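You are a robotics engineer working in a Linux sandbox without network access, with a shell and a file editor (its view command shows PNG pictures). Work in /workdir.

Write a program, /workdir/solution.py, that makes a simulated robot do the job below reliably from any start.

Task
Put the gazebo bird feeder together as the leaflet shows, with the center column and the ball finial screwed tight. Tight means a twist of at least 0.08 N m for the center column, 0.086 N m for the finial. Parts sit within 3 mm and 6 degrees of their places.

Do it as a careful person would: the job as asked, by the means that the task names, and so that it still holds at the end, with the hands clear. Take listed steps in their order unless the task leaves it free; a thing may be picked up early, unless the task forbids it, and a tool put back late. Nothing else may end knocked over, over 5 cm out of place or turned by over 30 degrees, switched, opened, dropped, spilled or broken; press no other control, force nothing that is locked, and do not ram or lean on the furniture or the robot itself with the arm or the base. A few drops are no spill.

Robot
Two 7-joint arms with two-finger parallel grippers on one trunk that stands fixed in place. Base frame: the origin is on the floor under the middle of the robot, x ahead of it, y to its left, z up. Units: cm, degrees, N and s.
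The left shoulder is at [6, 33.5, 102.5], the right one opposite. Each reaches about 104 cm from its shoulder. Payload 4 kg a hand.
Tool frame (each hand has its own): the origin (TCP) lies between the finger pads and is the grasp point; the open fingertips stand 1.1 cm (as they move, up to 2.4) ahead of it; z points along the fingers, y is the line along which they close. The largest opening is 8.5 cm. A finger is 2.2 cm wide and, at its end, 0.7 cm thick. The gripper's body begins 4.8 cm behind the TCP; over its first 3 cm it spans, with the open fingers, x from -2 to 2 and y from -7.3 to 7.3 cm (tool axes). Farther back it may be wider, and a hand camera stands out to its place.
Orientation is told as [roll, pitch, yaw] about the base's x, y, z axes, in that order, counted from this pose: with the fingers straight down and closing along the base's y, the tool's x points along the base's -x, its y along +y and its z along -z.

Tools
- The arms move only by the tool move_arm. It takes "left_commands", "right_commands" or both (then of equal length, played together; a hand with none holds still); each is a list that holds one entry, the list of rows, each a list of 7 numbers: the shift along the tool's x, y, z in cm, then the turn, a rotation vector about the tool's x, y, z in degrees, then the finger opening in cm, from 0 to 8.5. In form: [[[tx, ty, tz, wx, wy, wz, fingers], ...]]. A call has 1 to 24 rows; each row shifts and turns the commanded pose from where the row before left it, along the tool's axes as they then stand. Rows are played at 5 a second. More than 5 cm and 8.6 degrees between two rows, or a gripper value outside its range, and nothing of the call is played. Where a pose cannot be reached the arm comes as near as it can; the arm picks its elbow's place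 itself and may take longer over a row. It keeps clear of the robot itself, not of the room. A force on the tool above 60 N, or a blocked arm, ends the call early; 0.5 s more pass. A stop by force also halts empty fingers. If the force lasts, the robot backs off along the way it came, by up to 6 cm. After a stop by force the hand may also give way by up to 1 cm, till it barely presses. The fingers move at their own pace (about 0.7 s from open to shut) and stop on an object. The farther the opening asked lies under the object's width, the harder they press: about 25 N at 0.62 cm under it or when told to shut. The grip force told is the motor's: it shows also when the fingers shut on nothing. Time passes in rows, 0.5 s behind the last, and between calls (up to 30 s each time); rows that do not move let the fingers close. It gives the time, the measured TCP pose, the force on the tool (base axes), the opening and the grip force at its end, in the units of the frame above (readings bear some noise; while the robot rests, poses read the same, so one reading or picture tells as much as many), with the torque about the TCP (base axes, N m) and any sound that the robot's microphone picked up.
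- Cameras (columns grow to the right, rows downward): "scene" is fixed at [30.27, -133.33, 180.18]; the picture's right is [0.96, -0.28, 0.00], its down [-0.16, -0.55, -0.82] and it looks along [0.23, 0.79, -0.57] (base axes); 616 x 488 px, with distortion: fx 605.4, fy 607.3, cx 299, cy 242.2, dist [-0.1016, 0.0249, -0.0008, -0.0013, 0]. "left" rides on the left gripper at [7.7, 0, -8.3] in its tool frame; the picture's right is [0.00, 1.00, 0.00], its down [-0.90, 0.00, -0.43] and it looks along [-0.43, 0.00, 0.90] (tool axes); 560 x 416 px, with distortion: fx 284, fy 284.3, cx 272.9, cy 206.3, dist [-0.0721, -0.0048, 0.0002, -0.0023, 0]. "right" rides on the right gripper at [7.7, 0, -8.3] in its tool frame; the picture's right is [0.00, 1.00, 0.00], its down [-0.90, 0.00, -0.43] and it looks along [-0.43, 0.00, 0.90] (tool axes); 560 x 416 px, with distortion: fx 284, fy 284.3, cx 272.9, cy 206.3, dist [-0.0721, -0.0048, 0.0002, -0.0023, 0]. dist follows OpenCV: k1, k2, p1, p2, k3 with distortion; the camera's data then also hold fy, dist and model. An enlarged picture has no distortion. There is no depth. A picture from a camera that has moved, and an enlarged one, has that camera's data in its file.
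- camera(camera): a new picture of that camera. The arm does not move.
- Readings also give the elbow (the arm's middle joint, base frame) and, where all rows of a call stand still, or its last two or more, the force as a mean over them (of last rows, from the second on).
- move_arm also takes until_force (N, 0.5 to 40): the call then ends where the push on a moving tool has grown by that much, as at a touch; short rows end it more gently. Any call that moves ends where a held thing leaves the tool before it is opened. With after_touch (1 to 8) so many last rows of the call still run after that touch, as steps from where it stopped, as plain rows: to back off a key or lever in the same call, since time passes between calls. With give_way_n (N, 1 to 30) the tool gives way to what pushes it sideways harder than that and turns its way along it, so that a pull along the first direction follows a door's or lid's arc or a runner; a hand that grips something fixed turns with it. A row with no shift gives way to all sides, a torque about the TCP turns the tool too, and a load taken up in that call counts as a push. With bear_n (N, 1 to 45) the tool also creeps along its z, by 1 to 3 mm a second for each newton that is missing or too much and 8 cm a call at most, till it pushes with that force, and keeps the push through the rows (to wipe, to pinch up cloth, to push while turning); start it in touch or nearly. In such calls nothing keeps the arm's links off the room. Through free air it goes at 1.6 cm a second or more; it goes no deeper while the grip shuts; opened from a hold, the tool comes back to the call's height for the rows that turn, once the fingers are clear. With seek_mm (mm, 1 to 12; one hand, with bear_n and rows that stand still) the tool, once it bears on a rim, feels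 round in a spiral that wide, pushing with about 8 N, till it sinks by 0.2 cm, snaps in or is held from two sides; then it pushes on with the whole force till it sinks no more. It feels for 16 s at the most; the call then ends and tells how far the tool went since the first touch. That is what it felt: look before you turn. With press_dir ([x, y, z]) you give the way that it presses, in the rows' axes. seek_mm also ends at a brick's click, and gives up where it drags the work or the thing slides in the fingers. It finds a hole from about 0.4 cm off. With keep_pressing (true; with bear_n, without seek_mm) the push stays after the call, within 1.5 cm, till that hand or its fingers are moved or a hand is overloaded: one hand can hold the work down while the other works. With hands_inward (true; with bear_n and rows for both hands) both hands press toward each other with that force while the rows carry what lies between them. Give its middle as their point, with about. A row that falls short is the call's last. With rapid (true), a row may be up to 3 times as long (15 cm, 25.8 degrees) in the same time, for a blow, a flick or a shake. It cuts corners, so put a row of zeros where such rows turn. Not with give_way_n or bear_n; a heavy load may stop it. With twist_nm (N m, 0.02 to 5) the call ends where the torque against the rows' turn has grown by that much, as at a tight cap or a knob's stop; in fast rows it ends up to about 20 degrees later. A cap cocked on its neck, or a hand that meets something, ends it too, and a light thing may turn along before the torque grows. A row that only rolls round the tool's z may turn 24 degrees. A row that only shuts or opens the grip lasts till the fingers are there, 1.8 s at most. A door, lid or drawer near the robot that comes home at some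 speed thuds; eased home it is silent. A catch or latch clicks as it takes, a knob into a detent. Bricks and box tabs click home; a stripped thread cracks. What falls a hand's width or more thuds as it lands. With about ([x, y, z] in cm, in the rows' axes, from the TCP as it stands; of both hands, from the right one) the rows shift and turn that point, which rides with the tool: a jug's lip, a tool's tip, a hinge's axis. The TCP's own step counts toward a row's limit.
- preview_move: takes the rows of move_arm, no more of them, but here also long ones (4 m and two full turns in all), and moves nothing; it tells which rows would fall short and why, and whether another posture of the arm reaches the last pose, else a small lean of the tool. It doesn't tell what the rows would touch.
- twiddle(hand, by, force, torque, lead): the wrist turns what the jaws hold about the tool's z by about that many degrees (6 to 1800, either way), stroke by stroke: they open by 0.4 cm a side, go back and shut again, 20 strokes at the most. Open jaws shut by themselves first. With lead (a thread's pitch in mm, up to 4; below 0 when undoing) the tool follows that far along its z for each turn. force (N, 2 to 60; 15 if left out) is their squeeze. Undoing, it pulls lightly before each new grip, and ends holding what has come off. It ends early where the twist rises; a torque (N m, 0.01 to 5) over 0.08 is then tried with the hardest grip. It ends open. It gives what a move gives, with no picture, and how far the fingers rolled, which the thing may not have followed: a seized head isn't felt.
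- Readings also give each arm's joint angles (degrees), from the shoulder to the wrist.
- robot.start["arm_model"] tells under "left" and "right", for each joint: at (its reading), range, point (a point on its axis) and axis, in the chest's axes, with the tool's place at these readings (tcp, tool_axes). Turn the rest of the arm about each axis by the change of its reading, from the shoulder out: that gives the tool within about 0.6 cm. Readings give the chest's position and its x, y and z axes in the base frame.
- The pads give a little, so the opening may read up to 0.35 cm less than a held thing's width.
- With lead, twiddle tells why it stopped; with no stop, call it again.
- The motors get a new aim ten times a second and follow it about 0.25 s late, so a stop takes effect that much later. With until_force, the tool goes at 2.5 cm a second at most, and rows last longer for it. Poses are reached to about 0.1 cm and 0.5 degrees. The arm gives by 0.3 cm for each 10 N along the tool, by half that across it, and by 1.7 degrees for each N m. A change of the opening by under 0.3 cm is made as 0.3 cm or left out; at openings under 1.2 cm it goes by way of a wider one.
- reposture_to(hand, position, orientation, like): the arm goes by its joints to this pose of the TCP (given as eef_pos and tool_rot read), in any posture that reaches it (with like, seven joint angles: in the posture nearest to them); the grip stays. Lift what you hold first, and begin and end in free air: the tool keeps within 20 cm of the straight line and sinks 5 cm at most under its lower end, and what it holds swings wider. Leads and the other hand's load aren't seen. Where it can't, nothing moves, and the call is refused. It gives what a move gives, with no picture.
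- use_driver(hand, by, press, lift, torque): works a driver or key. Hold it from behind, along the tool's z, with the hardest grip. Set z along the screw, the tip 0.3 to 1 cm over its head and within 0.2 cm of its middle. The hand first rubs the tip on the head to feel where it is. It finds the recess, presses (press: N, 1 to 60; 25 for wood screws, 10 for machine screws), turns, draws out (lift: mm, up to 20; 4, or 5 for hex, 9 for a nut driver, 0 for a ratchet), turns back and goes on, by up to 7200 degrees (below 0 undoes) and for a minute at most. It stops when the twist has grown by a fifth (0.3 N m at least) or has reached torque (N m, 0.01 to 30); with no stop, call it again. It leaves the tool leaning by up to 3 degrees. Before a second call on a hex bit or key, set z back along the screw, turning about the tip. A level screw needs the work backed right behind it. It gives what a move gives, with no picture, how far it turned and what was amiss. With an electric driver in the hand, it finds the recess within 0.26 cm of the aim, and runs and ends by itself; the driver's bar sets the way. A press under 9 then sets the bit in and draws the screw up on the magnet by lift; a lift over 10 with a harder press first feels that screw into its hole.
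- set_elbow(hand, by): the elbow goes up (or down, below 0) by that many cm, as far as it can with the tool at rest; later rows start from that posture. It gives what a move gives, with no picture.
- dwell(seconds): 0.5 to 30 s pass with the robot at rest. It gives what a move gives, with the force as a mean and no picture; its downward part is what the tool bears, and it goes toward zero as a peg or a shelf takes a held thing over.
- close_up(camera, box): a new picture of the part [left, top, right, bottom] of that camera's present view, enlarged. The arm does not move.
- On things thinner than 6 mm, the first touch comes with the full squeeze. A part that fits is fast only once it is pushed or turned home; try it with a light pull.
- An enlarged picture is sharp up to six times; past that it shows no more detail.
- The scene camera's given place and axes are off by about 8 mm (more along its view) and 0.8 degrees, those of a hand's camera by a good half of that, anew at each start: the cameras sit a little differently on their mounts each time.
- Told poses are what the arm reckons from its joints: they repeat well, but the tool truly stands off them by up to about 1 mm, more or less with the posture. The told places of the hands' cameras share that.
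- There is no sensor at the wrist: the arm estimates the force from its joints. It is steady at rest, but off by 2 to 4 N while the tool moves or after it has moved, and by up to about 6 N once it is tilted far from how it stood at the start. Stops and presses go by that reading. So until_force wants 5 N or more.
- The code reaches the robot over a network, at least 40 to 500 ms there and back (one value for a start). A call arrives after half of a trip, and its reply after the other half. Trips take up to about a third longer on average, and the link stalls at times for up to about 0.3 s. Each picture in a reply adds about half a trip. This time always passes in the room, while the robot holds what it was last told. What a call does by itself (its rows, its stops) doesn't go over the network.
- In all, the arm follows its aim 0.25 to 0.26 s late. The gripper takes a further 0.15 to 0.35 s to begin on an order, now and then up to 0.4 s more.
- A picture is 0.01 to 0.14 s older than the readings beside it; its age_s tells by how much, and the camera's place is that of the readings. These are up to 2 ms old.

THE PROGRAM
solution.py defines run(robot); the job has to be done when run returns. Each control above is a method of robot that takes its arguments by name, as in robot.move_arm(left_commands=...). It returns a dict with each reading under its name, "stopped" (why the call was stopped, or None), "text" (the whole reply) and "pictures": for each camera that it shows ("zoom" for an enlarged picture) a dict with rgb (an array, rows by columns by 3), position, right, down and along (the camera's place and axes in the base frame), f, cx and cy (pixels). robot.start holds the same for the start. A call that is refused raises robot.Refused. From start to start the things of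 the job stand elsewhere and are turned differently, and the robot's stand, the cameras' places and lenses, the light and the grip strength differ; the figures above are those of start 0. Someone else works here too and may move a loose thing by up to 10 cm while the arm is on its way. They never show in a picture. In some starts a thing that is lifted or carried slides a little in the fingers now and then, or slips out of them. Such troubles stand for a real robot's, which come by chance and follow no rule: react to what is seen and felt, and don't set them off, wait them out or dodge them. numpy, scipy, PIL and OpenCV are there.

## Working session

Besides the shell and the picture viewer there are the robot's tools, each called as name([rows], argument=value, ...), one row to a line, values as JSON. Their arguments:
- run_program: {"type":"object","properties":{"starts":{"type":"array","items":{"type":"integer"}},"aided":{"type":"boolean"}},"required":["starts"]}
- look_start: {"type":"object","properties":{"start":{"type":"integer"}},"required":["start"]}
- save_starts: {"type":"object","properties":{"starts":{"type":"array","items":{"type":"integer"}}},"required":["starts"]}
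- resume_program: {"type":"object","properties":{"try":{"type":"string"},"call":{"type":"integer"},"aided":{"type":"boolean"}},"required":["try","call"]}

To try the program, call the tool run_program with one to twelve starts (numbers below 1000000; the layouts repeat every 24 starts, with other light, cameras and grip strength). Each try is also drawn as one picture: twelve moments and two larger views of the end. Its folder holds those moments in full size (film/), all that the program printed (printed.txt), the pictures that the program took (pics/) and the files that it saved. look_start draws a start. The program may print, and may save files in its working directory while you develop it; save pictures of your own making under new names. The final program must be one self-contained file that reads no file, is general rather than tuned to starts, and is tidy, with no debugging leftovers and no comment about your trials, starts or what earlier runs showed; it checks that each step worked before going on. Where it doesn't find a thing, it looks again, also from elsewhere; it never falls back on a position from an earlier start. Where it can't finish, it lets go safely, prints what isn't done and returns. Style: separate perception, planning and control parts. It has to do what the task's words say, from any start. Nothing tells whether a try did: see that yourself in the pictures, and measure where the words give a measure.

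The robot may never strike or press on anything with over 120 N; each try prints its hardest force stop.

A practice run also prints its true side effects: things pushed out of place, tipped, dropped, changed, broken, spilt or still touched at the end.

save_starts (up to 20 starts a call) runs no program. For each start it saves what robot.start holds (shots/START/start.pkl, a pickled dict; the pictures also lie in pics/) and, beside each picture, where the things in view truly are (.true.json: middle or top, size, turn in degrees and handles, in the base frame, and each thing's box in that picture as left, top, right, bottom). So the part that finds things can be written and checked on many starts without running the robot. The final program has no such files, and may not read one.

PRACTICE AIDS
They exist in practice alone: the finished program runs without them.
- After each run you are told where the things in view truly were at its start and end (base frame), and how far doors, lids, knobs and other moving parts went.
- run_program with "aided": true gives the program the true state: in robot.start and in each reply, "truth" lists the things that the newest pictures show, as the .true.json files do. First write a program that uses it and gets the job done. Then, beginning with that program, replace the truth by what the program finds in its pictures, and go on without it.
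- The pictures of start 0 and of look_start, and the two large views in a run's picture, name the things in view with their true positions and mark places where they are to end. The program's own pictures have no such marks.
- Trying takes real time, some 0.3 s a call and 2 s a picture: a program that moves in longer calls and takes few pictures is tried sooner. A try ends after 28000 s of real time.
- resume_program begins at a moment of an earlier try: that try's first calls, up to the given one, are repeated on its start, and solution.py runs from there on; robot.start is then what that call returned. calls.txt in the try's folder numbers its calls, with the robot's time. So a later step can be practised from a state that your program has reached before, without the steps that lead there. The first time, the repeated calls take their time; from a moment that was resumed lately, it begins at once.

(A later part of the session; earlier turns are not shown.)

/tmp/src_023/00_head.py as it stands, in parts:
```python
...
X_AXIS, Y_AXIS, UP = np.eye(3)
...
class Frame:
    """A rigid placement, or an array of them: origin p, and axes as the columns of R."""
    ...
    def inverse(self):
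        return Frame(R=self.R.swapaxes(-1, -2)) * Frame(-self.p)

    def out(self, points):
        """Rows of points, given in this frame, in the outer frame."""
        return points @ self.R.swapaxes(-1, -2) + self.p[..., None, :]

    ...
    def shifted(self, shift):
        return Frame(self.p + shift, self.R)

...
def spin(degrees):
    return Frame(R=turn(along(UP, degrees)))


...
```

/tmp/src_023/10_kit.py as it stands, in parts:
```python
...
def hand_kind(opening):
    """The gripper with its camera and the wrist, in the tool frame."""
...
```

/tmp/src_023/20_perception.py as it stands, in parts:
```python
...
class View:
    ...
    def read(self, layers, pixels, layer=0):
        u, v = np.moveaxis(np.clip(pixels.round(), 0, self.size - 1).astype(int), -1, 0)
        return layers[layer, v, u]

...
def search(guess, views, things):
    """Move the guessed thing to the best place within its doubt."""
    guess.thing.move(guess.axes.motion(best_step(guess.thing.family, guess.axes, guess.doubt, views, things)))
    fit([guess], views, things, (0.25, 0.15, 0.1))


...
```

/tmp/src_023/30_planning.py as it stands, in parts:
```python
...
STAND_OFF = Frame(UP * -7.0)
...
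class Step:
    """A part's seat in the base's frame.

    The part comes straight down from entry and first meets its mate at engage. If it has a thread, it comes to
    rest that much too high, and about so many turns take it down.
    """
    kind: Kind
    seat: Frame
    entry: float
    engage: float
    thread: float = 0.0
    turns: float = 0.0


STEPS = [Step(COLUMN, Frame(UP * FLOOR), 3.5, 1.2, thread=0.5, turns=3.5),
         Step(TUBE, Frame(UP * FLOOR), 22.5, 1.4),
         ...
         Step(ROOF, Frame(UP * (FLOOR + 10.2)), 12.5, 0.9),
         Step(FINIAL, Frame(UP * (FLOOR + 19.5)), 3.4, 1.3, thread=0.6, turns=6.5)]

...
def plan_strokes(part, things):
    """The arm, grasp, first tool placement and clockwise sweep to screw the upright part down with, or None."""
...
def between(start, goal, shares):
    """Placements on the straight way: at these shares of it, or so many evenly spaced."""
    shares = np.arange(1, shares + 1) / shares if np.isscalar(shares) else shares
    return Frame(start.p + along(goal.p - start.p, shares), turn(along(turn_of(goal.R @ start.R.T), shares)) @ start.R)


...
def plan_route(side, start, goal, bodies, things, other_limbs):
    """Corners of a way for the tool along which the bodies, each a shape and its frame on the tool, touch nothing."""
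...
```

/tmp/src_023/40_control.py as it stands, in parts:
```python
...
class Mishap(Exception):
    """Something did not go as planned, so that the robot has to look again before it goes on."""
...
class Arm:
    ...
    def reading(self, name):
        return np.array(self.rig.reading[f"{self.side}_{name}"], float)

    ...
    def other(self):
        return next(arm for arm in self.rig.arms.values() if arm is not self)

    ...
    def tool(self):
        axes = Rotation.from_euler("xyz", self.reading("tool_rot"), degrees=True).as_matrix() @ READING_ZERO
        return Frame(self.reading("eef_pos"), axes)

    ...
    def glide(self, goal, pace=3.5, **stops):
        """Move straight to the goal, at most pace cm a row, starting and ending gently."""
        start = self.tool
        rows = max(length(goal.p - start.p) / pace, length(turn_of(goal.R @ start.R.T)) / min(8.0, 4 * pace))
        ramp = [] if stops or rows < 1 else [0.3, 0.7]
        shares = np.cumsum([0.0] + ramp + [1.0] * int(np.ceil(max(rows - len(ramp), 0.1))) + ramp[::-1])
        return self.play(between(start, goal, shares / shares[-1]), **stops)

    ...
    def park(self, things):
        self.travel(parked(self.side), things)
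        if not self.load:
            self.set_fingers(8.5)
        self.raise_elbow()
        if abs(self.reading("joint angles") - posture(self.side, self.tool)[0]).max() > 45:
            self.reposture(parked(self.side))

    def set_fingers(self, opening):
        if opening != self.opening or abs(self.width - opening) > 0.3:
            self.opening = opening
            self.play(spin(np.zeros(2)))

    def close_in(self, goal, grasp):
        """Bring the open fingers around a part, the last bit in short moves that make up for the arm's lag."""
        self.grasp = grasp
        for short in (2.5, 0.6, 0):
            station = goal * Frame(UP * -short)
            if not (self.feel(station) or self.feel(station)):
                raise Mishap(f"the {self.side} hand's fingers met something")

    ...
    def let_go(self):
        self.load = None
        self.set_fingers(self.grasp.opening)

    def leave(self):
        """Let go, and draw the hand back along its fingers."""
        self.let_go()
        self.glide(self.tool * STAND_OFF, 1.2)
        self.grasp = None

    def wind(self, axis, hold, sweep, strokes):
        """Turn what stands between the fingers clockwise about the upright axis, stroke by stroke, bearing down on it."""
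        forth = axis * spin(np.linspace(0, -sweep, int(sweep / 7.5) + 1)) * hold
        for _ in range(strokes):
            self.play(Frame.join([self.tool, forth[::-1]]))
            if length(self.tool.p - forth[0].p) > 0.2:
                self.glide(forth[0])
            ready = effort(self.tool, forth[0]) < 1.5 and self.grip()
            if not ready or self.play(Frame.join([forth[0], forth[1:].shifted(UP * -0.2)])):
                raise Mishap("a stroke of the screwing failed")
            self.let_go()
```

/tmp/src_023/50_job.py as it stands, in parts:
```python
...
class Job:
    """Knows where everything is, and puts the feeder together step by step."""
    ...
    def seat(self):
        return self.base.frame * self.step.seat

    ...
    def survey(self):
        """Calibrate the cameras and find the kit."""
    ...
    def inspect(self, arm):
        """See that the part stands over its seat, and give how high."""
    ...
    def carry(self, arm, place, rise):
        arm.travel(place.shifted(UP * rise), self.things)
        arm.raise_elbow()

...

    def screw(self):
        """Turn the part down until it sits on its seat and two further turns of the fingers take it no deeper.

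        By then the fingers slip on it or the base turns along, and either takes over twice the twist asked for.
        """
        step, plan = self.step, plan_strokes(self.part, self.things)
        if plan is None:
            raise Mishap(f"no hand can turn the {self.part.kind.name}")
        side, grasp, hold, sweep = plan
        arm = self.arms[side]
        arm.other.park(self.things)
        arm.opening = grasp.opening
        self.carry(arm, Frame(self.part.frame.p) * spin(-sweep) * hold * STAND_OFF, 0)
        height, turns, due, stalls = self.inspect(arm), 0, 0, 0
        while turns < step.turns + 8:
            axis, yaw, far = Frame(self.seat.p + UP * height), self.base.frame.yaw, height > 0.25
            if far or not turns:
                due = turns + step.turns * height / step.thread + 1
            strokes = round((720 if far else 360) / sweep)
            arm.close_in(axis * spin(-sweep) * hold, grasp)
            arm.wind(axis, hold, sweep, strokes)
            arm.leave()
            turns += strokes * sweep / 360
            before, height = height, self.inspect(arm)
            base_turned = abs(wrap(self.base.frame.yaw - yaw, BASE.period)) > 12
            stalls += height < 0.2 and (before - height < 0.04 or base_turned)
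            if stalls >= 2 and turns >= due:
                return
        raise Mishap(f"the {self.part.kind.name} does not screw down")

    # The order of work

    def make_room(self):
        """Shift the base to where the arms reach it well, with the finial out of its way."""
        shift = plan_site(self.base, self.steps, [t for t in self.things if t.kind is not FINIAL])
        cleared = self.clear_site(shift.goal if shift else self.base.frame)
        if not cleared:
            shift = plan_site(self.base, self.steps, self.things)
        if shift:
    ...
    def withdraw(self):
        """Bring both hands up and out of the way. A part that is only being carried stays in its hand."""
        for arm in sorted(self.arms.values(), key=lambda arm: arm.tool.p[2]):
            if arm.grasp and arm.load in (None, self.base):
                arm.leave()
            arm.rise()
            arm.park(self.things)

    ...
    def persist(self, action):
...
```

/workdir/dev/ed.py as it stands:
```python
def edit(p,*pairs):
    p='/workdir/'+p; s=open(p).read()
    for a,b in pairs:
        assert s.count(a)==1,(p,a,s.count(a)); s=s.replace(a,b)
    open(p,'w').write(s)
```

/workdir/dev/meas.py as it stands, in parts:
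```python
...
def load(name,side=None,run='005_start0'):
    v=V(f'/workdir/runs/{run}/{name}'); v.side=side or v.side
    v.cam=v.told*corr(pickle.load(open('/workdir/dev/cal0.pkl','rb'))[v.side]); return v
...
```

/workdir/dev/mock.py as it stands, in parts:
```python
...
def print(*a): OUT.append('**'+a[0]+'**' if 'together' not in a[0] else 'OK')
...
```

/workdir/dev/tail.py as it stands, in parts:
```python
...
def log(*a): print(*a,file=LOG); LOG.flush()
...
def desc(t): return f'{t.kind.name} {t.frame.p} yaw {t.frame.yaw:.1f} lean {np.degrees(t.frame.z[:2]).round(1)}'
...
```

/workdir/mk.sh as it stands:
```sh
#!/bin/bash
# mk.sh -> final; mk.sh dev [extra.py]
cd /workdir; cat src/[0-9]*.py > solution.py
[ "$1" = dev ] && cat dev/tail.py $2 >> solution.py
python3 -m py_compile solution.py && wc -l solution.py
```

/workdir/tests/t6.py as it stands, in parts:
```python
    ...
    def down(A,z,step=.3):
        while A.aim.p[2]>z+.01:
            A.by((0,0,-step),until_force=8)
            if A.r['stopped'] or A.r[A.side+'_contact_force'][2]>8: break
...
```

View /workdir/runs/023_start54/film.png

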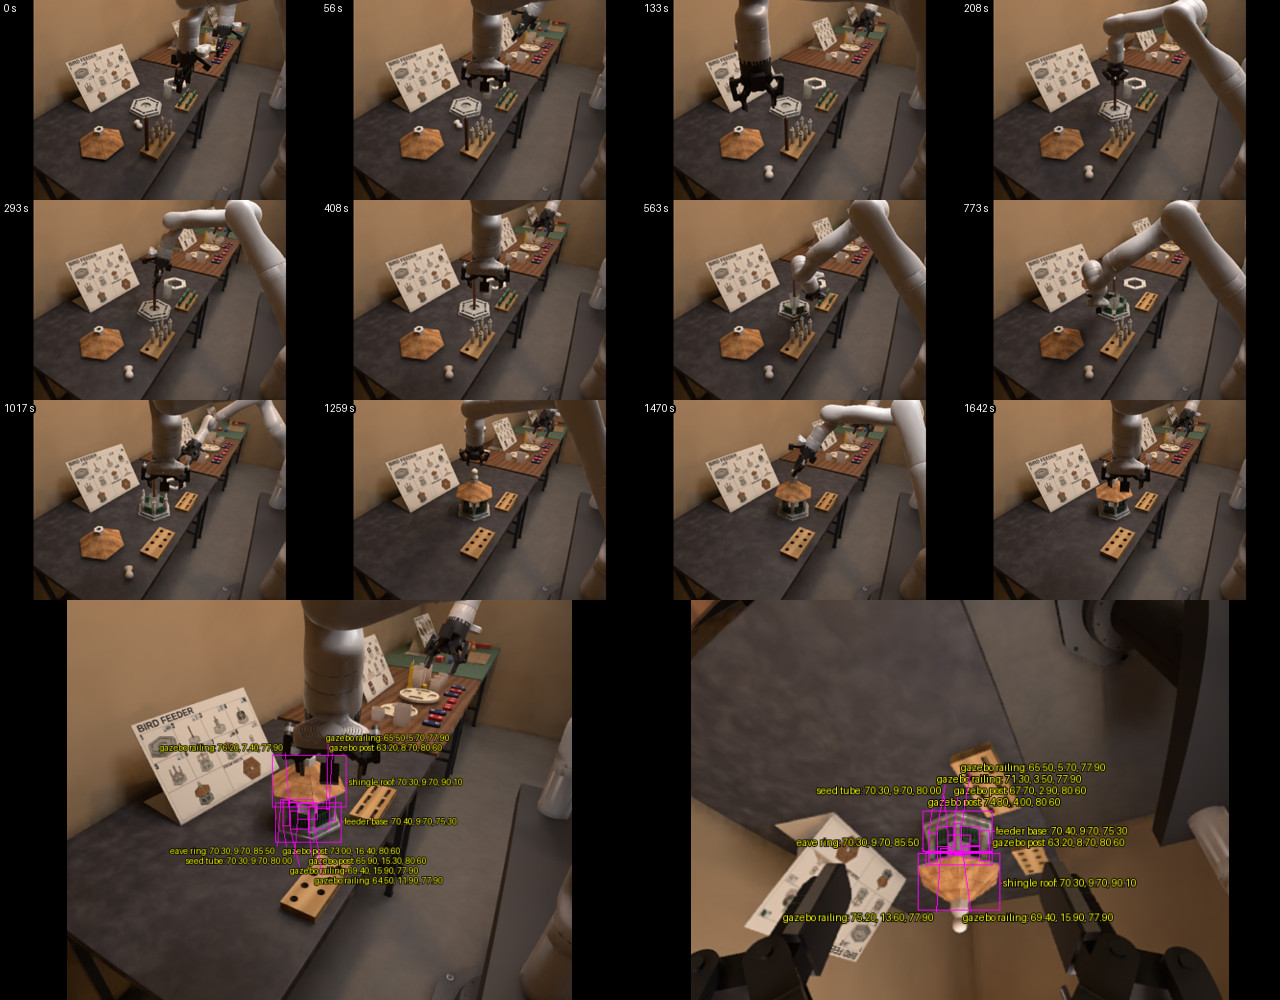

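```bash
cd /workdir && cat > dev/twist.py <<'EOF'
# wrist torque about z at the end of the strokes: last round against first round
import re,sys,numpy as np
res={}
for run in sys.argv[1:]:
    rounds=[]; out=[]
    for l in open(f'/workdir/runs/{run}/log.txt'):
        if l.startswith('# screw'): rounds=[]; cur=[]; out.append(rounds)
        if l.startswith('# fit_part'): rounds=None
        if rounds is None or not out: continue
        m=re.search(r' [lr] 12r .*Tz (\S+) g \S+ (\d+) ',l)
        if m and int(m.group(2))>10: cur.append(float(m.group(1)))
        if 'INSPECT' in l and cur: rounds.append(cur); cur=[]
    txt=''
    for name,r in zip(('column','finial'),out):
        d=np.mean(r[-1]+r[-2])-np.mean(r[0]); res.setdefault(name,[]).append(d); txt+=f' {name} '+str([round(float(np.mean(x)-np.mean(r[0])),2) for x in r])
    print(run,txt)
print({k:(round(float(np.mean(v)),3),round(float(np.min(v)),3)) for k,v in res.items()})
EOF
python3 dev/twist.py 023_start{48,49,50,51,52,53,54,55} 022_start{57,59}; ls pics runs/00[1-4]*/ | head -60
```

```text
023_start48  column [0.0, -0.0, 0.18, 0.08] finial [0.0, -0.02, -0.02, 0.33, 0.21]
023_start49  column [0.0, 0.01, 0.12] finial [0.0, -0.08, -0.02, -0.02, 0.28, 0.15]
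023_start50  column [0.0, 0.15, 0.18, 0.26] finial [0.0, 0.05, 0.06, 0.03, 0.33, 0.34]
023_start51  column [0.0, -0.0, 0.14, -0.0] finial [0.0, -0.06, -0.1, -0.12, 0.22, 0.16]
023_start52  column [0.0, -0.06, 0.25, 0.18] finial [0.0, -0.08, -0.04, 0.03, 0.21, 0.16]
023_start53  column [0.0, -0.04, 0.14, 0.1] finial [0.0, -0.02, -0.02, 0.04, 0.16, 0.21]
023_start54  column [0.0, -0.07, 0.16, 0.16] finial [0.0, 0.0, -0.05, -0.0, 0.14, 0.2]
023_start55  column [0.0, 0.05, 0.14, 0.09] finial [0.0, -0.01, 0.03, 0.01, 0.24, 0.24]
022_start57  column [0.0, 0.03, 0.16, 0.15] finial [0.0, 0.0, -0.06, -0.03, 0.19, 0.17]
022_start59  column [0.0, 0.03, 0.23, 0.18] finial [0.0, -0.01, 0.01, 0.05, 0.3, 0.31]
{'column': (0.143, 0.043), 'finial': (0.227, 0.172)}
pics:

runs/002_start0/:
calls.txt
film
film.png
pics
printed.txt
solution.py

runs/003_start0/:
calls.txt
film
film.png
pics
printed.txt
solution.py

runs/004_start0/:
calls.txt
film
film.png
pics
printed.txt
solution.py
```

```bash
cd /workdir && python3 - <<'EOF'
exec(open('dev/ed.py').read())
edit('src/30_planning.py',
('''    rest that much too high, and about so many turns take it down.
''','''    rest that much too high, about so many turns take it down, and it is tight at that twist, in N m.
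'''),
('''    turns: float = 0.0
''','''    turns: float = 0.0
    twist: float = 0.0
'''),
('turns=3.5)','turns=3.5, twist=0.08)'),('turns=6.5)','turns=6.5, twist=0.086)'))
edit('src/40_control.py',
('''        """Turn what stands between the fingers clockwise about the upright axis, stroke by stroke, bearing down on it."""
        forth = axis * spin(np.linspace(0, -sweep, int(sweep / 7.5) + 1)) * hold
''','''        """Turn what stands between the fingers clockwise about the upright axis, stroke by stroke, bearing down on it.

        Gives the mean torque about that axis at the ends of the strokes.
        """
        forth, torques = axis * spin(np.linspace(0, -sweep, int(sweep / 7.5) + 1)) * hold, []
'''),
('''                raise Mishap("a stroke of the screwing failed")
            self.let_go()
''','''                raise Mishap("a stroke of the screwing failed")
            torques.append(self.reading("wrist_torque")[2])
            self.let_go()
        return np.mean(torques)
'''))
s=open('src/50_job.py').read()
a=s.index('    def screw('); b=s.index('    # The order of work')
s=s[:a]+'''    def screw(self):
        """Turn the part down in rounds, until it has had its due turns and has given three signs of being tight.

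        A sign is a round on the seat that takes it no deeper, or that takes the twist asked for more than the first.
        """
        step, plan = self.step, plan_strokes(self.part, self.things)
        if plan is None:
            raise Mishap(f"no hand can turn the {step.kind.name}")
        side, grasp, hold, sweep = plan
        arm = self.arms[side]
        arm.other.park(self.things)
        arm.opening = grasp.opening
        self.carry(arm, Frame(self.part.frame.p) * spin(-sweep) * hold * STAND_OFF, 0)
        height, turns, due, signs, torques = self.inspect(arm), 0, 0, 0, []
        while turns < step.turns + 8:
            axis, far = Frame(self.seat.p + UP * height), height > 0.25
            if far or not turns:
                due = turns + step.turns * height / step.thread + 1
            strokes = round((720 if far else 360) / sweep)
            arm.close_in(axis * spin(-sweep) * hold, grasp)
            torques.append(arm.wind(axis, hold, sweep, strokes))
            arm.leave()
            turns += strokes * sweep / 360
            before, height = height, self.inspect(arm)
            if height < 0.2:
                signs += int(before - height < 0.04) + int(torques[-1] - torques[0] > step.twist)
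            if signs >= 3 and turns >= due:
                return
        raise Mishap(f"the {step.kind.name} does not screw down")

'''+s[b:]
open('src/50_job.py','w').write(s)
EOF
ls runs/001*/pics runs/002_start0/pics runs/003_start0/pics | grep -v json | tr '\n' ' '; cat runs/002_start0/calls.txt | head -30 | tr '\n' ';'
```

```text
runs/002_start0/pics: 000_left.png 000_right.png 000_scene.png 003_right.png 006_right.png 007_zoom.png 008_zoom.png 010_right.png 012_right.png 015_left.png  runs/003_start0/pics: 000_left.png 000_right.png 000_scene.png 005_right.png 006_zoom.png 007_zoom.png 008_zoom.png 009_zoom.png 010_zoom.png 011_zoom.png 013_right.png 014_zoom.png 015_zoom.png 018_right.png 019_zoom.png 020_zoom.png 022_right.png 023_zoom.png 026_right.png 027_zoom.png 029_right.png 030_zoom.png 034_right.png 035_zoom.png 039_left.png 040_zoom.png 041_zoom.png 042_zoom.png 043_zoom.png 047_left.png 048_zoom.png 051_left.png 052_zoom.png 054_left.png 055_zoom.png 1 1.7 s move_arm;2 4.0 s move_arm;3 4.1 s camera;4 5.5 s move_arm;5 5.6 s camera;6 5.8 s close_up;7 5.9 s close_up;8 7.8 s move_arm;9 7.9 s camera;10 10.1 s move_arm;11 10.2 s camera;12 11.8 s move_arm;13 11.9 s camera;ls: cannot access 'runs/001*/pics': No such file or directory
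```

```bash
cd /workdir && python3 - <<'EOF'
from PIL import Image
fs=[f'runs/003_start0/pics/{n:03d}_zoom.png' for n in (6,7,8,9,10,11)]
ims=[Image.open(f) for f in fs]; print([i.size for i in ims])
W=max(i.width for i in ims);H=max(i.height for i in ims)
o=Image.new('RGB',(W*3,H*2))
for i,m in enumerate(ims): o.paste(m,((i%3)*W,(i//3)*H))
o.save('m1.png')
EOF
```

```text
[(560, 414), (560, 414), (560, 414), (560, 414), (560, 414), (560, 414)]
```

View /workdir/m1.png

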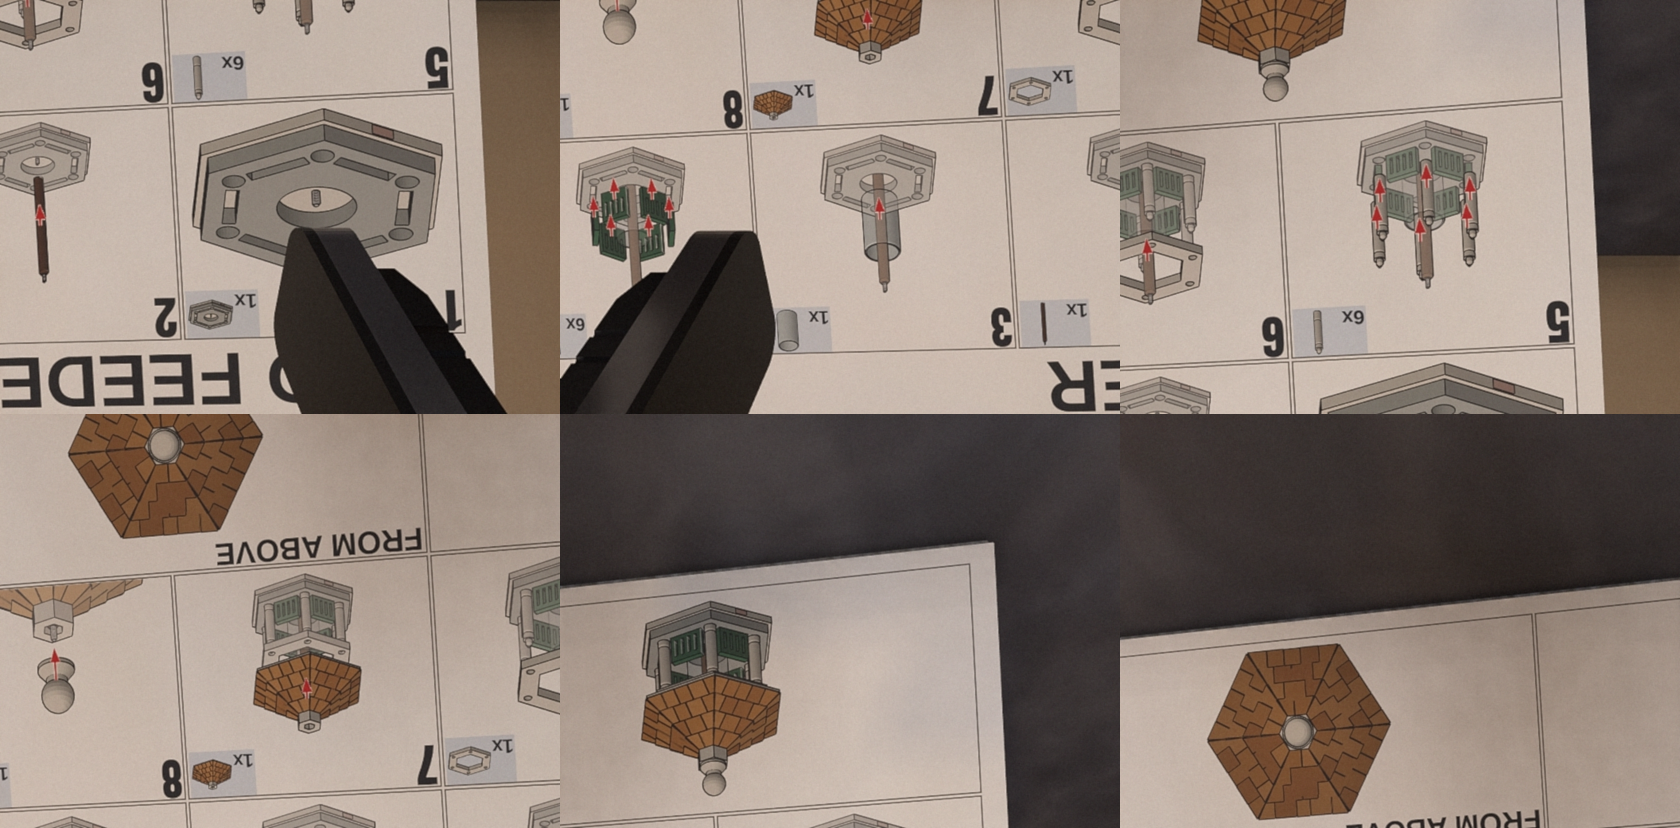

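```bash
cd /workdir && cat > dev/x_drop.py <<'EOF'
def RESUME(job):
    rng=np.random.default_rng(int(abs(job.arms['left'].tool.p).sum()*1000))
    job.survey(); job.persist(job.make_room)
    todo={17,16,15,12,9,6,3,2,1}; carry=Job.carry; screw=Job.screw
    def dropping(self,arm,place,rise):
        if arm.load and len(self.steps) in todo:
            todo.discard(len(self.steps)); things=[t for t in self.things if t is not arm.load]
            bodies=[(hand_kind(round(arm.width,1)).shape,Frame()),(arm.load.kind.shape,arm.tool.inverse()*arm.load.frame)]
            route=plan_route(arm.side,arm.tool,place.shifted(UP*rise),bodies,things,arm.other.limbs)
            s=max(0,rng.uniform(-0.25,1 if len(self.steps)!=16 else 0.25))*len(route)
            for c in route[:int(s)]: arm.glide(c)
            if s: arm.glide(between(arm.tool,route[int(s)],np.array([s%1]))[0])
            log('INJECT drop',desc(arm.load),'share %.2f'%(s/len(route)),'| call',DEV['n']); o=arm.opening
            arm.set_fingers(round(arm.grasp.width+0.5,1)); arm.set_fingers(o)
        return carry(self,arm,place,rise)
    Job.carry=dropping; Job.screw=lambda self: screw(self) if len(self.steps)>1 else None
    while job.steps:
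        try: job.persist(job.fit_part); log('INJECT ok',len(job.steps))
        except (RuntimeError,Mishap):
            log('INJECT failed',job.step.kind.name); print('FAILED',job.step.kind.name)
            if len(job.steps)==1 or job.base in job.missing: break
            job.steps.pop(0); job.missing=[]; job.part=None
            for a in job.arms.values():
                if a.load: job.loose.remove(a.load); a.load=a.grasp=None; a.set_fingers(8.5)
            job.withdraw()
    print('done')
_print=print
def print(*a):
    if not a[0].startswith('Looking'): _print(*a)
EOF
./mk.sh dev dev/x_drop.py
```

```text
1908 solution.py
```

run_program(starts=[72,73,74,76,78,80], aided=true)

```text
start 72: the program crashed; ended at 0 s after 0 calls; force stops 0; side effects: none; picture: runs/024_start72/film.png
truly, at the start (base frame, cm): feeder base middle [74.7, -1.3, 75.3], turned 176.0 degrees; gazebo post middle [54.4, 23.5, 80.0], turned -98.0 degrees; gazebo post middle [53.8, 19.1, 80.0], turned -98.0 degrees; gazebo post middle [53.2, 14.7, 80.0], turned -98.0 degrees; shingle roof middle [73.4, 36.1, 78.7], turned -88.0 degrees; gazebo post middle [58.6, 22.9, 80.0], turned -98.0 degrees; gazebo post middle [58.0, 18.5, 80.0], turned -98.0 degrees; gazebo post middle [57.4, 14.2, 80.0], turned -98.0 degrees; eave ring middle [76.8, -27.2, 74.7], turned 37.0 degrees; seed tube middle [74.1, 13.5, 78.8], turned 118.0 degrees; gazebo railing middle [55.1, -10.7, 77.3], turned -86.0 degrees; gazebo railing middle [55.5, -16.9, 77.3], turned -86.0 degrees; gazebo railing middle [55.9, -23.1, 77.3], turned -86.0 degrees; gazebo railing middle [59.5, -10.4, 77.3], turned -86.0 degrees; gazebo railing middle [59.9, -16.6, 77.3], turned -86.0 degrees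; gazebo railing middle [60.3, -22.8, 77.3], turned -86.0 degrees
truly, at the end (base frame, cm): feeder base middle [74.7, -1.3, 75.3], turned 176.0 degrees; gazebo post middle [54.4, 23.5, 80.0], turned -98.0 degrees; gazebo post middle [53.8, 19.1, 80.0], turned -98.0 degrees; gazebo post middle [53.2, 14.7, 80.0], turned -98.0 degrees; shingle roof middle [73.4, 36.1, 78.7], turned -88.0 degrees; gazebo post middle [58.6, 22.9, 80.0], turned -98.0 degrees; gazebo post middle [58.0, 18.5, 80.0], turned -98.0 degrees; gazebo post middle [57.4, 14.2, 80.0], turned -98.0 degrees; eave ring middle [76.8, -27.2, 74.7], turned 37.0 degrees; seed tube middle [74.1, 13.5, 78.8], turned 118.0 degrees; gazebo railing middle [55.1, -10.7, 77.3], turned -86.0 degrees; gazebo railing middle [55.5, -16.9, 77.3], turned -86.0 degrees; gazebo railing middle [55.9, -23.1, 77.3], turned -86.0 degrees; gazebo railing middle [59.5, -10.4, 77.3], turned -86.0 degrees; gazebo railing middle [59.9, -16.6, 77.3], turned -86.0 degrees; gazebo railing middle [60.3, -22.8, 77.3], turned -86.0 degrees
Traceback (most recent call last):
  File "solution.py", line 1875, in run
    if RESUME: RESUME(job)
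               ~~~~~~^^^^^
  File "solution.py", line 1882, in RESUME
    job.survey(); job.persist(job.make_room)
    ~~~~~~~~~~^^
  File "solution.py", line 1836, in g
    log('#',name,*txt,'| call',DEV['n'],'real %.0f'%(time.time()-DEV['t0']))
    ~~~^^^^^^^^^^^^^^^^^^^^^^^^^^^^^^^^^^^^^^^^^^^^^^^^^^^^^^^^^^^^^^^^^^^^^
  File "solution.py", line 1794, in log
    def log(*a): print(*a,file=LOG); LOG.flush()
                 ~~~~~^^^^^^^^^^^^^
TypeError: print() got an unexpected keyword argument 'file'

During handling of the above exception, another exception occurred:

Traceback (most recent call last):
  File "solution.py", line 1878, in run
    log(traceback.format_exc()); print(traceback.format_exc()[-400:])
    ~~~^^^^^^^^^^^^^^^^^^^^^^^^
  File "solution.py", line 1794, in log
    def log(*a): print(*a,file=LOG); LOG.flush()
                 ~~~~~^^^^^^^^^^^^^
TypeError: print() got an unexpected keyword argument 'file'

start 73: the program crashed; ended at 0 s after 0 calls; force stops 0; side effects: none; picture: runs/024_start73/film.png
truly, at the start (base frame, cm): feeder base middle [76.0, -10.3, 75.3], turned -173.0 degrees; gazebo post middle [53.2, 19.4, 80.0], turned -93.0 degrees; gazebo post middle [52.9, 15.0, 80.0], turned -93.0 degrees; gazebo post middle [52.7, 10.6, 80.0], turned -93.0 degrees; shingle roof middle [76.3, 20.5, 78.7], turned 20.0 degrees; gazebo post middle [57.4, 19.1, 80.0], turned -93.0 degrees; gazebo post middle [57.1, 14.7, 80.0], turned -93.0 degrees; gazebo post middle [56.9, 10.3, 80.0], turned -93.0 degrees; eave ring middle [68.3, -48.5, 74.7], turned -15.0 degrees; seed tube middle [70.2, -33.7, 78.8], turned -8.0 degrees; gazebo railing middle [55.9, -17.2, 77.3], turned -103.0 degrees; gazebo railing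 middle [54.6, -23.2, 77.3], turned -103.0 degrees; gazebo railing middle [53.2, -29.3, 77.3], turned -103.0 degrees; gazebo railing middle [60.2, -18.2, 77.3], turned -103.0 degrees; gazebo railing middle [58.9, -24.2, 77.3], turned -103.0 degrees; gazebo railing middle [57.5, -30.3, 77.3], turned -103.0 degrees
truly, at the end (base frame, cm): feeder base middle [76.0, -10.3, 75.3], turned -173.0 degrees; gazebo post middle [53.2, 19.4, 80.0], turned -93.0 degrees; gazebo post middle [52.9, 15.0, 80.0], turned -93.0 degrees; gazebo post middle [52.7, 10.6, 80.0], turned -93.0 degrees; shingle roof middle [76.3, 20.5, 78.7], turned 20.0 degrees; gazebo post middle [57.4, 19.1, 80.0], turned -93.0 degrees; gazebo post middle [57.1, 14.7, 80.0], turned -93.0 degrees; gazebo post middle [56.9, 10.3, 80.0], turned -93.0 degrees; eave ring middle [68.3, -48.5, 74.7], turned -15.0 degrees; seed tube middle [70.2, -33.7, 78.8], turned -8.0 degrees; gazebo railing middle [55.9, -17.2, 77.3], turned -103.0 degrees; gazebo railing middle [54.6, -23.2, 77.3], turned -103.0 degrees; gazebo railing middle [53.2, -29.3, 77.3], turned -103.0 degrees; gazebo railing middle [60.2, -18.2, 77.3], turned -103.0 degrees; gazebo railing middle [58.9, -24.2, 77.3], turned -103.0 degrees; gazebo railing middle [57.5, -30.3, 77.3], turned -103.0 degrees
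Traceback (most recent call last):
  File "solution.py", line 1875, in run
    if RESUME: RESUME(job)
               ~~~~~~^^^^^
  File "solution.py", line 1882, in RESUME
    job.survey(); job.persist(job.make_room)
    ~~~~~~~~~~^^
  File "solution.py", line 1836, in g
    log('#',name,*txt,'| call',DEV['n'],'real %.0f'%(time.time()-DEV['t0']))
    ~~~^^^^^^^^^^^^^^^^^^^^^^^^^^^^^^^^^^^^^^^^^^^^^^^^^^^^^^^^^^^^^^^^^^^^^
  File "solution.py", line 1794, in log
    def log(*a): print(*a,file=LOG); LOG.flush()
                 ~~~~~^^^^^^^^^^^^^
TypeError: print() got an unexpected keyword argument 'file'

During handling of the above exception, another exception occurred:

Traceback (most recent call last):
  File "solution.py", line 1878, in run
    log(traceback.format_exc()); print(traceback.format_exc()[-400:])
    ~~~^^^^^^^^^^^^^^^^^^^^^^^^
  File "solution.py", line 1794, in log
    def log(*a): print(*a,file=LOG); LOG.flush()
                 ~~~~~^^^^^^^^^^^^^
TypeError: print() got an unexpected keyword argument 'file'

start 74: the program crashed; ended at 0 s after 0 calls; force stops 0; side effects: none; picture: runs/024_start74/film.png
truly, at the start (base frame, cm): feeder base middle [70.8, 5.5, 75.3], turned -90.0 degrees; gazebo post middle [58.3, 31.5, 80.0], turned -109.0 degrees; gazebo post middle [56.9, 27.3, 80.0], turned -109.0 degrees; gazebo post middle [55.5, 23.2, 80.0], turned -109.0 degrees; shingle roof middle [79.7, 29.6, 78.7], turned 1.0 degrees; gazebo post middle [62.3, 30.1, 80.0], turned -109.0 degrees; gazebo post middle [60.9, 26.0, 80.0], turned -109.0 degrees; gazebo post middle [59.5, 21.8, 80.0], turned -109.0 degrees; eave ring middle [77.0, -32.6, 74.7], turned 169.0 degrees; seed tube middle [73.2, -12.5, 78.8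], turned -176.0 degrees; gazebo railing middle [56.0, -18.6, 77.3], turned -82.0 degrees; gazebo railing middle [56.8, -24.7, 77.3], turned -82.0 degrees; gazebo railing middle [57.7, -30.9, 77.3], turned -82.0 degrees; gazebo railing middle [60.4, -18.0, 77.3], turned -82.0 degrees; gazebo railing middle [61.2, -24.1, 77.3], turned -82.0 degrees; gazebo railing middle [62.1, -30.2, 77.3], turned -82.0 degrees
truly, at the end (base frame, cm): feeder base middle [70.8, 5.5, 75.3], turned -90.0 degrees; gazebo post middle [58.3, 31.5, 80.0], turned -109.0 degrees; gazebo post middle [56.9, 27.3, 80.0], turned -109.0 degrees; gazebo post middle [55.5, 23.2, 80.0], turned -109.0 degrees; shingle roof middle [79.7, 29.6, 78.7], turned 1.0 degrees; gazebo post middle [62.3, 30.1, 80.0], turned -109.0 degrees; gazebo post middle [60.9, 26.0, 80.0], turned -109.0 degrees; gazebo post middle [59.5, 21.8, 80.0], turned -109.0 degrees; eave ring middle [77.0, -32.6, 74.7], turned 169.0 degrees; seed tube middle [73.2, -12.5, 78.8], turned -176.0 degrees; gazebo railing middle [56.0, -18.6, 77.3], turned -82.0 degrees; gazebo railing middle [56.8, -24.7, 77.3], turned -82.0 degrees; gazebo railing middle [57.7, -30.9, 77.3], turned -82.0 degrees; gazebo railing middle [60.4, -18.0, 77.3], turned -82.0 degrees; gazebo railing middle [61.2, -24.1, 77.3], turned -82.0 degrees; gazebo railing middle [62.1, -30.2, 77.3], turned -82.0 degrees
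Traceback (most recent call last):
  File "solution.py", line 1875, in run
    if RESUME: RESUME(job)
               ~~~~~~^^^^^
  File "solution.py", line 1882, in RESUME
    job.survey(); job.persist(job.make_room)
    ~~~~~~~~~~^^
  File "solution.py", line 1836, in g
    log('#',name,*txt,'| call',DEV['n'],'real %.0f'%(time.time()-DEV['t0']))
    ~~~^^^^^^^^^^^^^^^^^^^^^^^^^^^^^^^^^^^^^^^^^^^^^^^^^^^^^^^^^^^^^^^^^^^^^
  File "solution.py", line 1794, in log
    def log(*a): print(*a,file=LOG); LOG.flush()
                 ~~~~~^^^^^^^^^^^^^
TypeError: print() got an unexpected keyword argument 'file'

During handling of the above exception, another exception occurred:

Traceback (most recent call last):
  File "solution.py", line 1878, in run
    log(traceback.format_exc()); print(traceback.format_exc()[-400:])
    ~~~^^^^^^^^^^^^^^^^^^^^^^^^
  File "solution.py", line 1794, in log
    def log(*a): print(*a,file=LOG); LOG.flush()
                 ~~~~~^^^^^^^^^^^^^
TypeError: print() got an unexpected keyword argument 'file'

start 76: the program crashed; ended at 0 s after 0 calls; force stops 0; side effects: none; picture: runs/024_start76/film.png
truly, at the start (base frame, cm): feeder base middle [73.2, 0.0, 75.3], turned -82.0 degrees; gazebo post middle [55.8, 26.7, 80.0], turned -103.0 degrees; gazebo post middle [54.9, 22.4, 80.0], turned -103.0 degrees; gazebo post middle [53.9, 18.1, 80.0], turned -103.0 degrees; shingle roof middle [76.6, 27.8, 78.7], turned 91.0 degrees; gazebo post middle [59.9, 25.7, 80.0], turned -103.0 degrees; gazebo post middle [59.0, 21.5, 80.0], turned -103.0 degrees; gazebo post middle [58.0, 17.2, 80.0], turned -103.0 degrees; eave ring middle [78.5, -26.7, 74.7], turned 174.0 degrees; seed tube middle [54.8, 7.8, 78.8],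 turned -76.0 degrees; gazebo railing middle [54.3, -13.3, 77.3], turned -87.0 degrees; gazebo railing middle [54.6, -19.5, 77.3], turned -87.0 degrees; gazebo railing middle [54.9, -25.7, 77.3], turned -87.0 degrees; gazebo railing middle [58.7, -13.1, 77.3], turned -87.0 degrees; gazebo railing middle [59.0, -19.3, 77.3], turned -87.0 degrees; gazebo railing middle [59.3, -25.5, 77.3], turned -87.0 degrees
truly, at the end (base frame, cm): feeder base middle [73.2, 0.0, 75.3], turned -82.0 degrees; gazebo post middle [55.8, 26.7, 80.0], turned -103.0 degrees; gazebo post middle [54.9, 22.4, 80.0], turned -103.0 degrees; gazebo post middle [53.9, 18.1, 80.0], turned -103.0 degrees; shingle roof middle [76.6, 27.8, 78.7], turned 91.0 degrees; gazebo post middle [59.9, 25.7, 80.0], turned -103.0 degrees; gazebo post middle [59.0, 21.5, 80.0], turned -103.0 degrees; gazebo post middle [58.0, 17.2, 80.0], turned -103.0 degrees; eave ring middle [78.5, -26.7, 74.7], turned 174.0 degrees; seed tube middle [54.8, 7.8, 78.8], turned -76.0 degrees; gazebo railing middle [54.3, -13.3, 77.3], turned -87.0 degrees; gazebo railing middle [54.6, -19.5, 77.3], turned -87.0 degrees; gazebo railing middle [54.9, -25.7, 77.3], turned -87.0 degrees; gazebo railing middle [58.7, -13.1, 77.3], turned -87.0 degrees; gazebo railing middle [59.0, -19.3, 77.3], turned -87.0 degrees; gazebo railing middle [59.3, -25.5, 77.3], turned -87.0 degrees
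Traceback (most recent call last):
  File "solution.py", line 1875, in run
    if RESUME: RESUME(job)
               ~~~~~~^^^^^
  File "solution.py", line 1882, in RESUME
    job.survey(); job.persist(job.make_room)
    ~~~~~~~~~~^^
  File "solution.py", line 1836, in g
    log('#',name,*txt,'| call',DEV['n'],'real %.0f'%(time.time()-DEV['t0']))
    ~~~^^^^^^^^^^^^^^^^^^^^^^^^^^^^^^^^^^^^^^^^^^^^^^^^^^^^^^^^^^^^^^^^^^^^^
  File "solution.py", line 1794, in log
    def log(*a): print(*a,file=LOG); LOG.flush()
                 ~~~~~^^^^^^^^^^^^^
TypeError: print() got an unexpected keyword argument 'file'

During handling of the above exception, another exception occurred:

Traceback (most recent call last):
  File "solution.py", line 1878, in run
    log(traceback.format_exc()); print(traceback.format_exc()[-400:])
    ~~~^^^^^^^^^^^^^^^^^^^^^^^^
  File "solution.py", line 1794, in log
    def log(*a): print(*a,file=LOG); LOG.flush()
                 ~~~~~^^^^^^^^^^^^^
TypeError: print() got an unexpected keyword argument 'file'

start 78: the program crashed; ended at 0 s after 0 calls; force stops 0; side effects: none; picture: runs/024_start78/film.png
truly, at the start (base frame, cm): feeder base middle [74.9, 10.7, 75.3], turned 172.0 degrees; gazebo post middle [53.0, 33.9, 80.0], turned -90.0 degrees; gazebo post middle [53.0, 29.5, 80.0], turned -90.0 degrees; gazebo post middle [53.0, 25.1, 80.0], turned -90.0 degrees; shingle roof middle [78.0, 44.6, 78.7], turned -99.0 degrees; gazebo post middle [57.2, 33.9, 80.0], turned -90.0 degrees; gazebo post middle [57.2, 29.5, 80.0], turned -90.0 degrees; gazebo post middle [57.2, 25.1, 80.0], turned -90.0 degrees; eave ring middle [72.5, -24.4, 74.7], turned 175.0 degrees; seed tube middle [69.9, -7.2, 78.8], turned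 109.0 degrees; gazebo railing middle [53.8, 0.0, 77.3], turned -89.0 degrees; gazebo railing middle [54.0, -6.2, 77.3], turned -89.0 degrees; gazebo railing middle [54.1, -12.4, 77.3], turned -89.0 degrees; gazebo railing middle [58.2, 0.1, 77.3], turned -89.0 degrees; gazebo railing middle [58.4, -6.1, 77.3], turned -89.0 degrees; gazebo railing middle [58.5, -12.3, 77.3], turned -89.0 degrees
truly, at the end (base frame, cm): feeder base middle [74.9, 10.7, 75.3], turned 172.0 degrees; gazebo post middle [53.0, 33.9, 80.0], turned -90.0 degrees; gazebo post middle [53.0, 29.5, 80.0], turned -90.0 degrees; gazebo post middle [53.0, 25.1, 80.0], turned -90.0 degrees; shingle roof middle [78.0, 44.6, 78.7], turned -99.0 degrees; gazebo post middle [57.2, 33.9, 80.0], turned -90.0 degrees; gazebo post middle [57.2, 29.5, 80.0], turned -90.0 degrees; gazebo post middle [57.2, 25.1, 80.0], turned -90.0 degrees; eave ring middle [72.5, -24.4, 74.7], turned 175.0 degrees; seed tube middle [69.9, -7.2, 78.8], turned 109.0 degrees; gazebo railing middle [53.8, 0.0, 77.3], turned -89.0 degrees; gazebo railing middle [54.0, -6.2, 77.3], turned -89.0 degrees; gazebo railing middle [54.1, -12.4, 77.3], turned -89.0 degrees; gazebo railing middle [58.2, 0.1, 77.3], turned -89.0 degrees; gazebo railing middle [58.4, -6.1, 77.3], turned -89.0 degrees; gazebo railing middle [58.5, -12.3, 77.3], turned -89.0 degrees
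Traceback (most recent call last):
  File "solution.py", line 1875, in run
    if RESUME: RESUME(job)
               ~~~~~~^^^^^
  File "solution.py", line 1882, in RESUME
    job.survey(); job.persist(job.make_room)
    ~~~~~~~~~~^^
  File "solution.py", line 1836, in g
    log('#',name,*txt,'| call',DEV['n'],'real %.0f'%(time.time()-DEV['t0']))
    ~~~^^^^^^^^^^^^^^^^^^^^^^^^^^^^^^^^^^^^^^^^^^^^^^^^^^^^^^^^^^^^^^^^^^^^^
  File "solution.py", line 1794, in log
    def log(*a): print(*a,file=LOG); LOG.flush()
                 ~~~~~^^^^^^^^^^^^^
TypeError: print() got an unexpected keyword argument 'file'

During handling of the above exception, another exception occurred:

Traceback (most recent call last):
  File "solution.py", line 1878, in run
    log(traceback.format_exc()); print(traceback.format_exc()[-400:])
    ~~~^^^^^^^^^^^^^^^^^^^^^^^^
  File "solution.py", line 1794, in log
    def log(*a): print(*a,file=LOG); LOG.flush()
                 ~~~~~^^^^^^^^^^^^^
TypeError: print() got an unexpected keyword argument 'file'

start 80: the program crashed; ended at 0 s after 0 calls; force stops 0; side effects: none; picture: runs/024_start80/film.png
truly, at the start (base frame, cm): feeder base middle [68.9, 10.4, 75.3], turned -87.0 degrees; gazebo post middle [54.5, 38.0, 80.0], turned -98.0 degrees; gazebo post middle [53.9, 33.7, 80.0], turned -98.0 degrees; gazebo post middle [53.3, 29.3, 80.0], turned -98.0 degrees; shingle roof middle [74.9, 49.5, 78.7], turned 75.0 degrees; gazebo post middle [58.6, 37.5, 80.0], turned -98.0 degrees; gazebo post middle [58.1, 33.1, 80.0], turned -98.0 degrees; gazebo post middle [57.5, 28.7, 80.0], turned -98.0 degrees; eave ring middle [81.8, -30.2, 74.7], turned -20.0 degrees; seed tube middle [70.6, -9.7, 78.8], turned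 -70.0 degrees; gazebo railing middle [57.4, -9.6, 77.3], turned -103.0 degrees; gazebo railing middle [56.0, -15.6, 77.3], turned -103.0 degrees; gazebo railing middle [54.6, -21.7, 77.3], turned -103.0 degrees; gazebo railing middle [61.7, -10.5, 77.3], turned -103.0 degrees; gazebo railing middle [60.3, -16.6, 77.3], turned -103.0 degrees; gazebo railing middle [58.9, -22.6, 77.3], turned -103.0 degrees
truly, at the end (base frame, cm): feeder base middle [68.9, 10.4, 75.3], turned -87.0 degrees; gazebo post middle [54.5, 38.0, 80.0], turned -98.0 degrees; gazebo post middle [53.9, 33.7, 80.0], turned -98.0 degrees; gazebo post middle [53.3, 29.3, 80.0], turned -98.0 degrees; shingle roof middle [74.9, 49.5, 78.7], turned 75.0 degrees; gazebo post middle [58.6, 37.5, 80.0], turned -98.0 degrees; gazebo post middle [58.1, 33.1, 80.0], turned -98.0 degrees; gazebo post middle [57.5, 28.7, 80.0], turned -98.0 degrees; eave ring middle [81.8, -30.2, 74.7], turned -20.0 degrees; seed tube middle [70.6, -9.7, 78.8], turned -70.0 degrees; gazebo railing middle [57.4, -9.6, 77.3], turned -103.0 degrees; gazebo railing middle [56.0, -15.6, 77.3], turned -103.0 degrees; gazebo railing middle [54.6, -21.7, 77.3], turned -103.0 degrees; gazebo railing middle [61.7, -10.5, 77.3], turned -103.0 degrees; gazebo railing middle [60.3, -16.6, 77.3], turned -103.0 degrees; gazebo railing middle [58.9, -22.6, 77.3], turned -103.0 degrees
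Traceback (most recent call last):
  File "solution.py", line 1875, in run
    if RESUME: RESUME(job)
               ~~~~~~^^^^^
  File "solution.py", line 1882, in RESUME
    job.survey(); job.persist(job.make_room)
    ~~~~~~~~~~^^
  File "solution.py", line 1836, in g
    log('#',name,*txt,'| call',DEV['n'],'real %.0f'%(time.time()-DEV['t0']))
    ~~~^^^^^^^^^^^^^^^^^^^^^^^^^^^^^^^^^^^^^^^^^^^^^^^^^^^^^^^^^^^^^^^^^^^^^
  File "solution.py", line 1794, in log
    def log(*a): print(*a,file=LOG); LOG.flush()
                 ~~~~~^^^^^^^^^^^^^
TypeError: print() got an unexpected keyword argument 'file'

During handling of the above exception, another exception occurred:

Traceback (most recent call last):
  File "solution.py", line 1878, in run
    log(traceback.format_exc()); print(traceback.format_exc()[-400:])
    ~~~^^^^^^^^^^^^^^^^^^^^^^^^
  File "solution.py", line 1794, in log
    def log(*a): print(*a,file=LOG); LOG.flush()
                 ~~~~~^^^^^^^^^^^^^
TypeError: print() got an unexpected keyword argument 'file'
```

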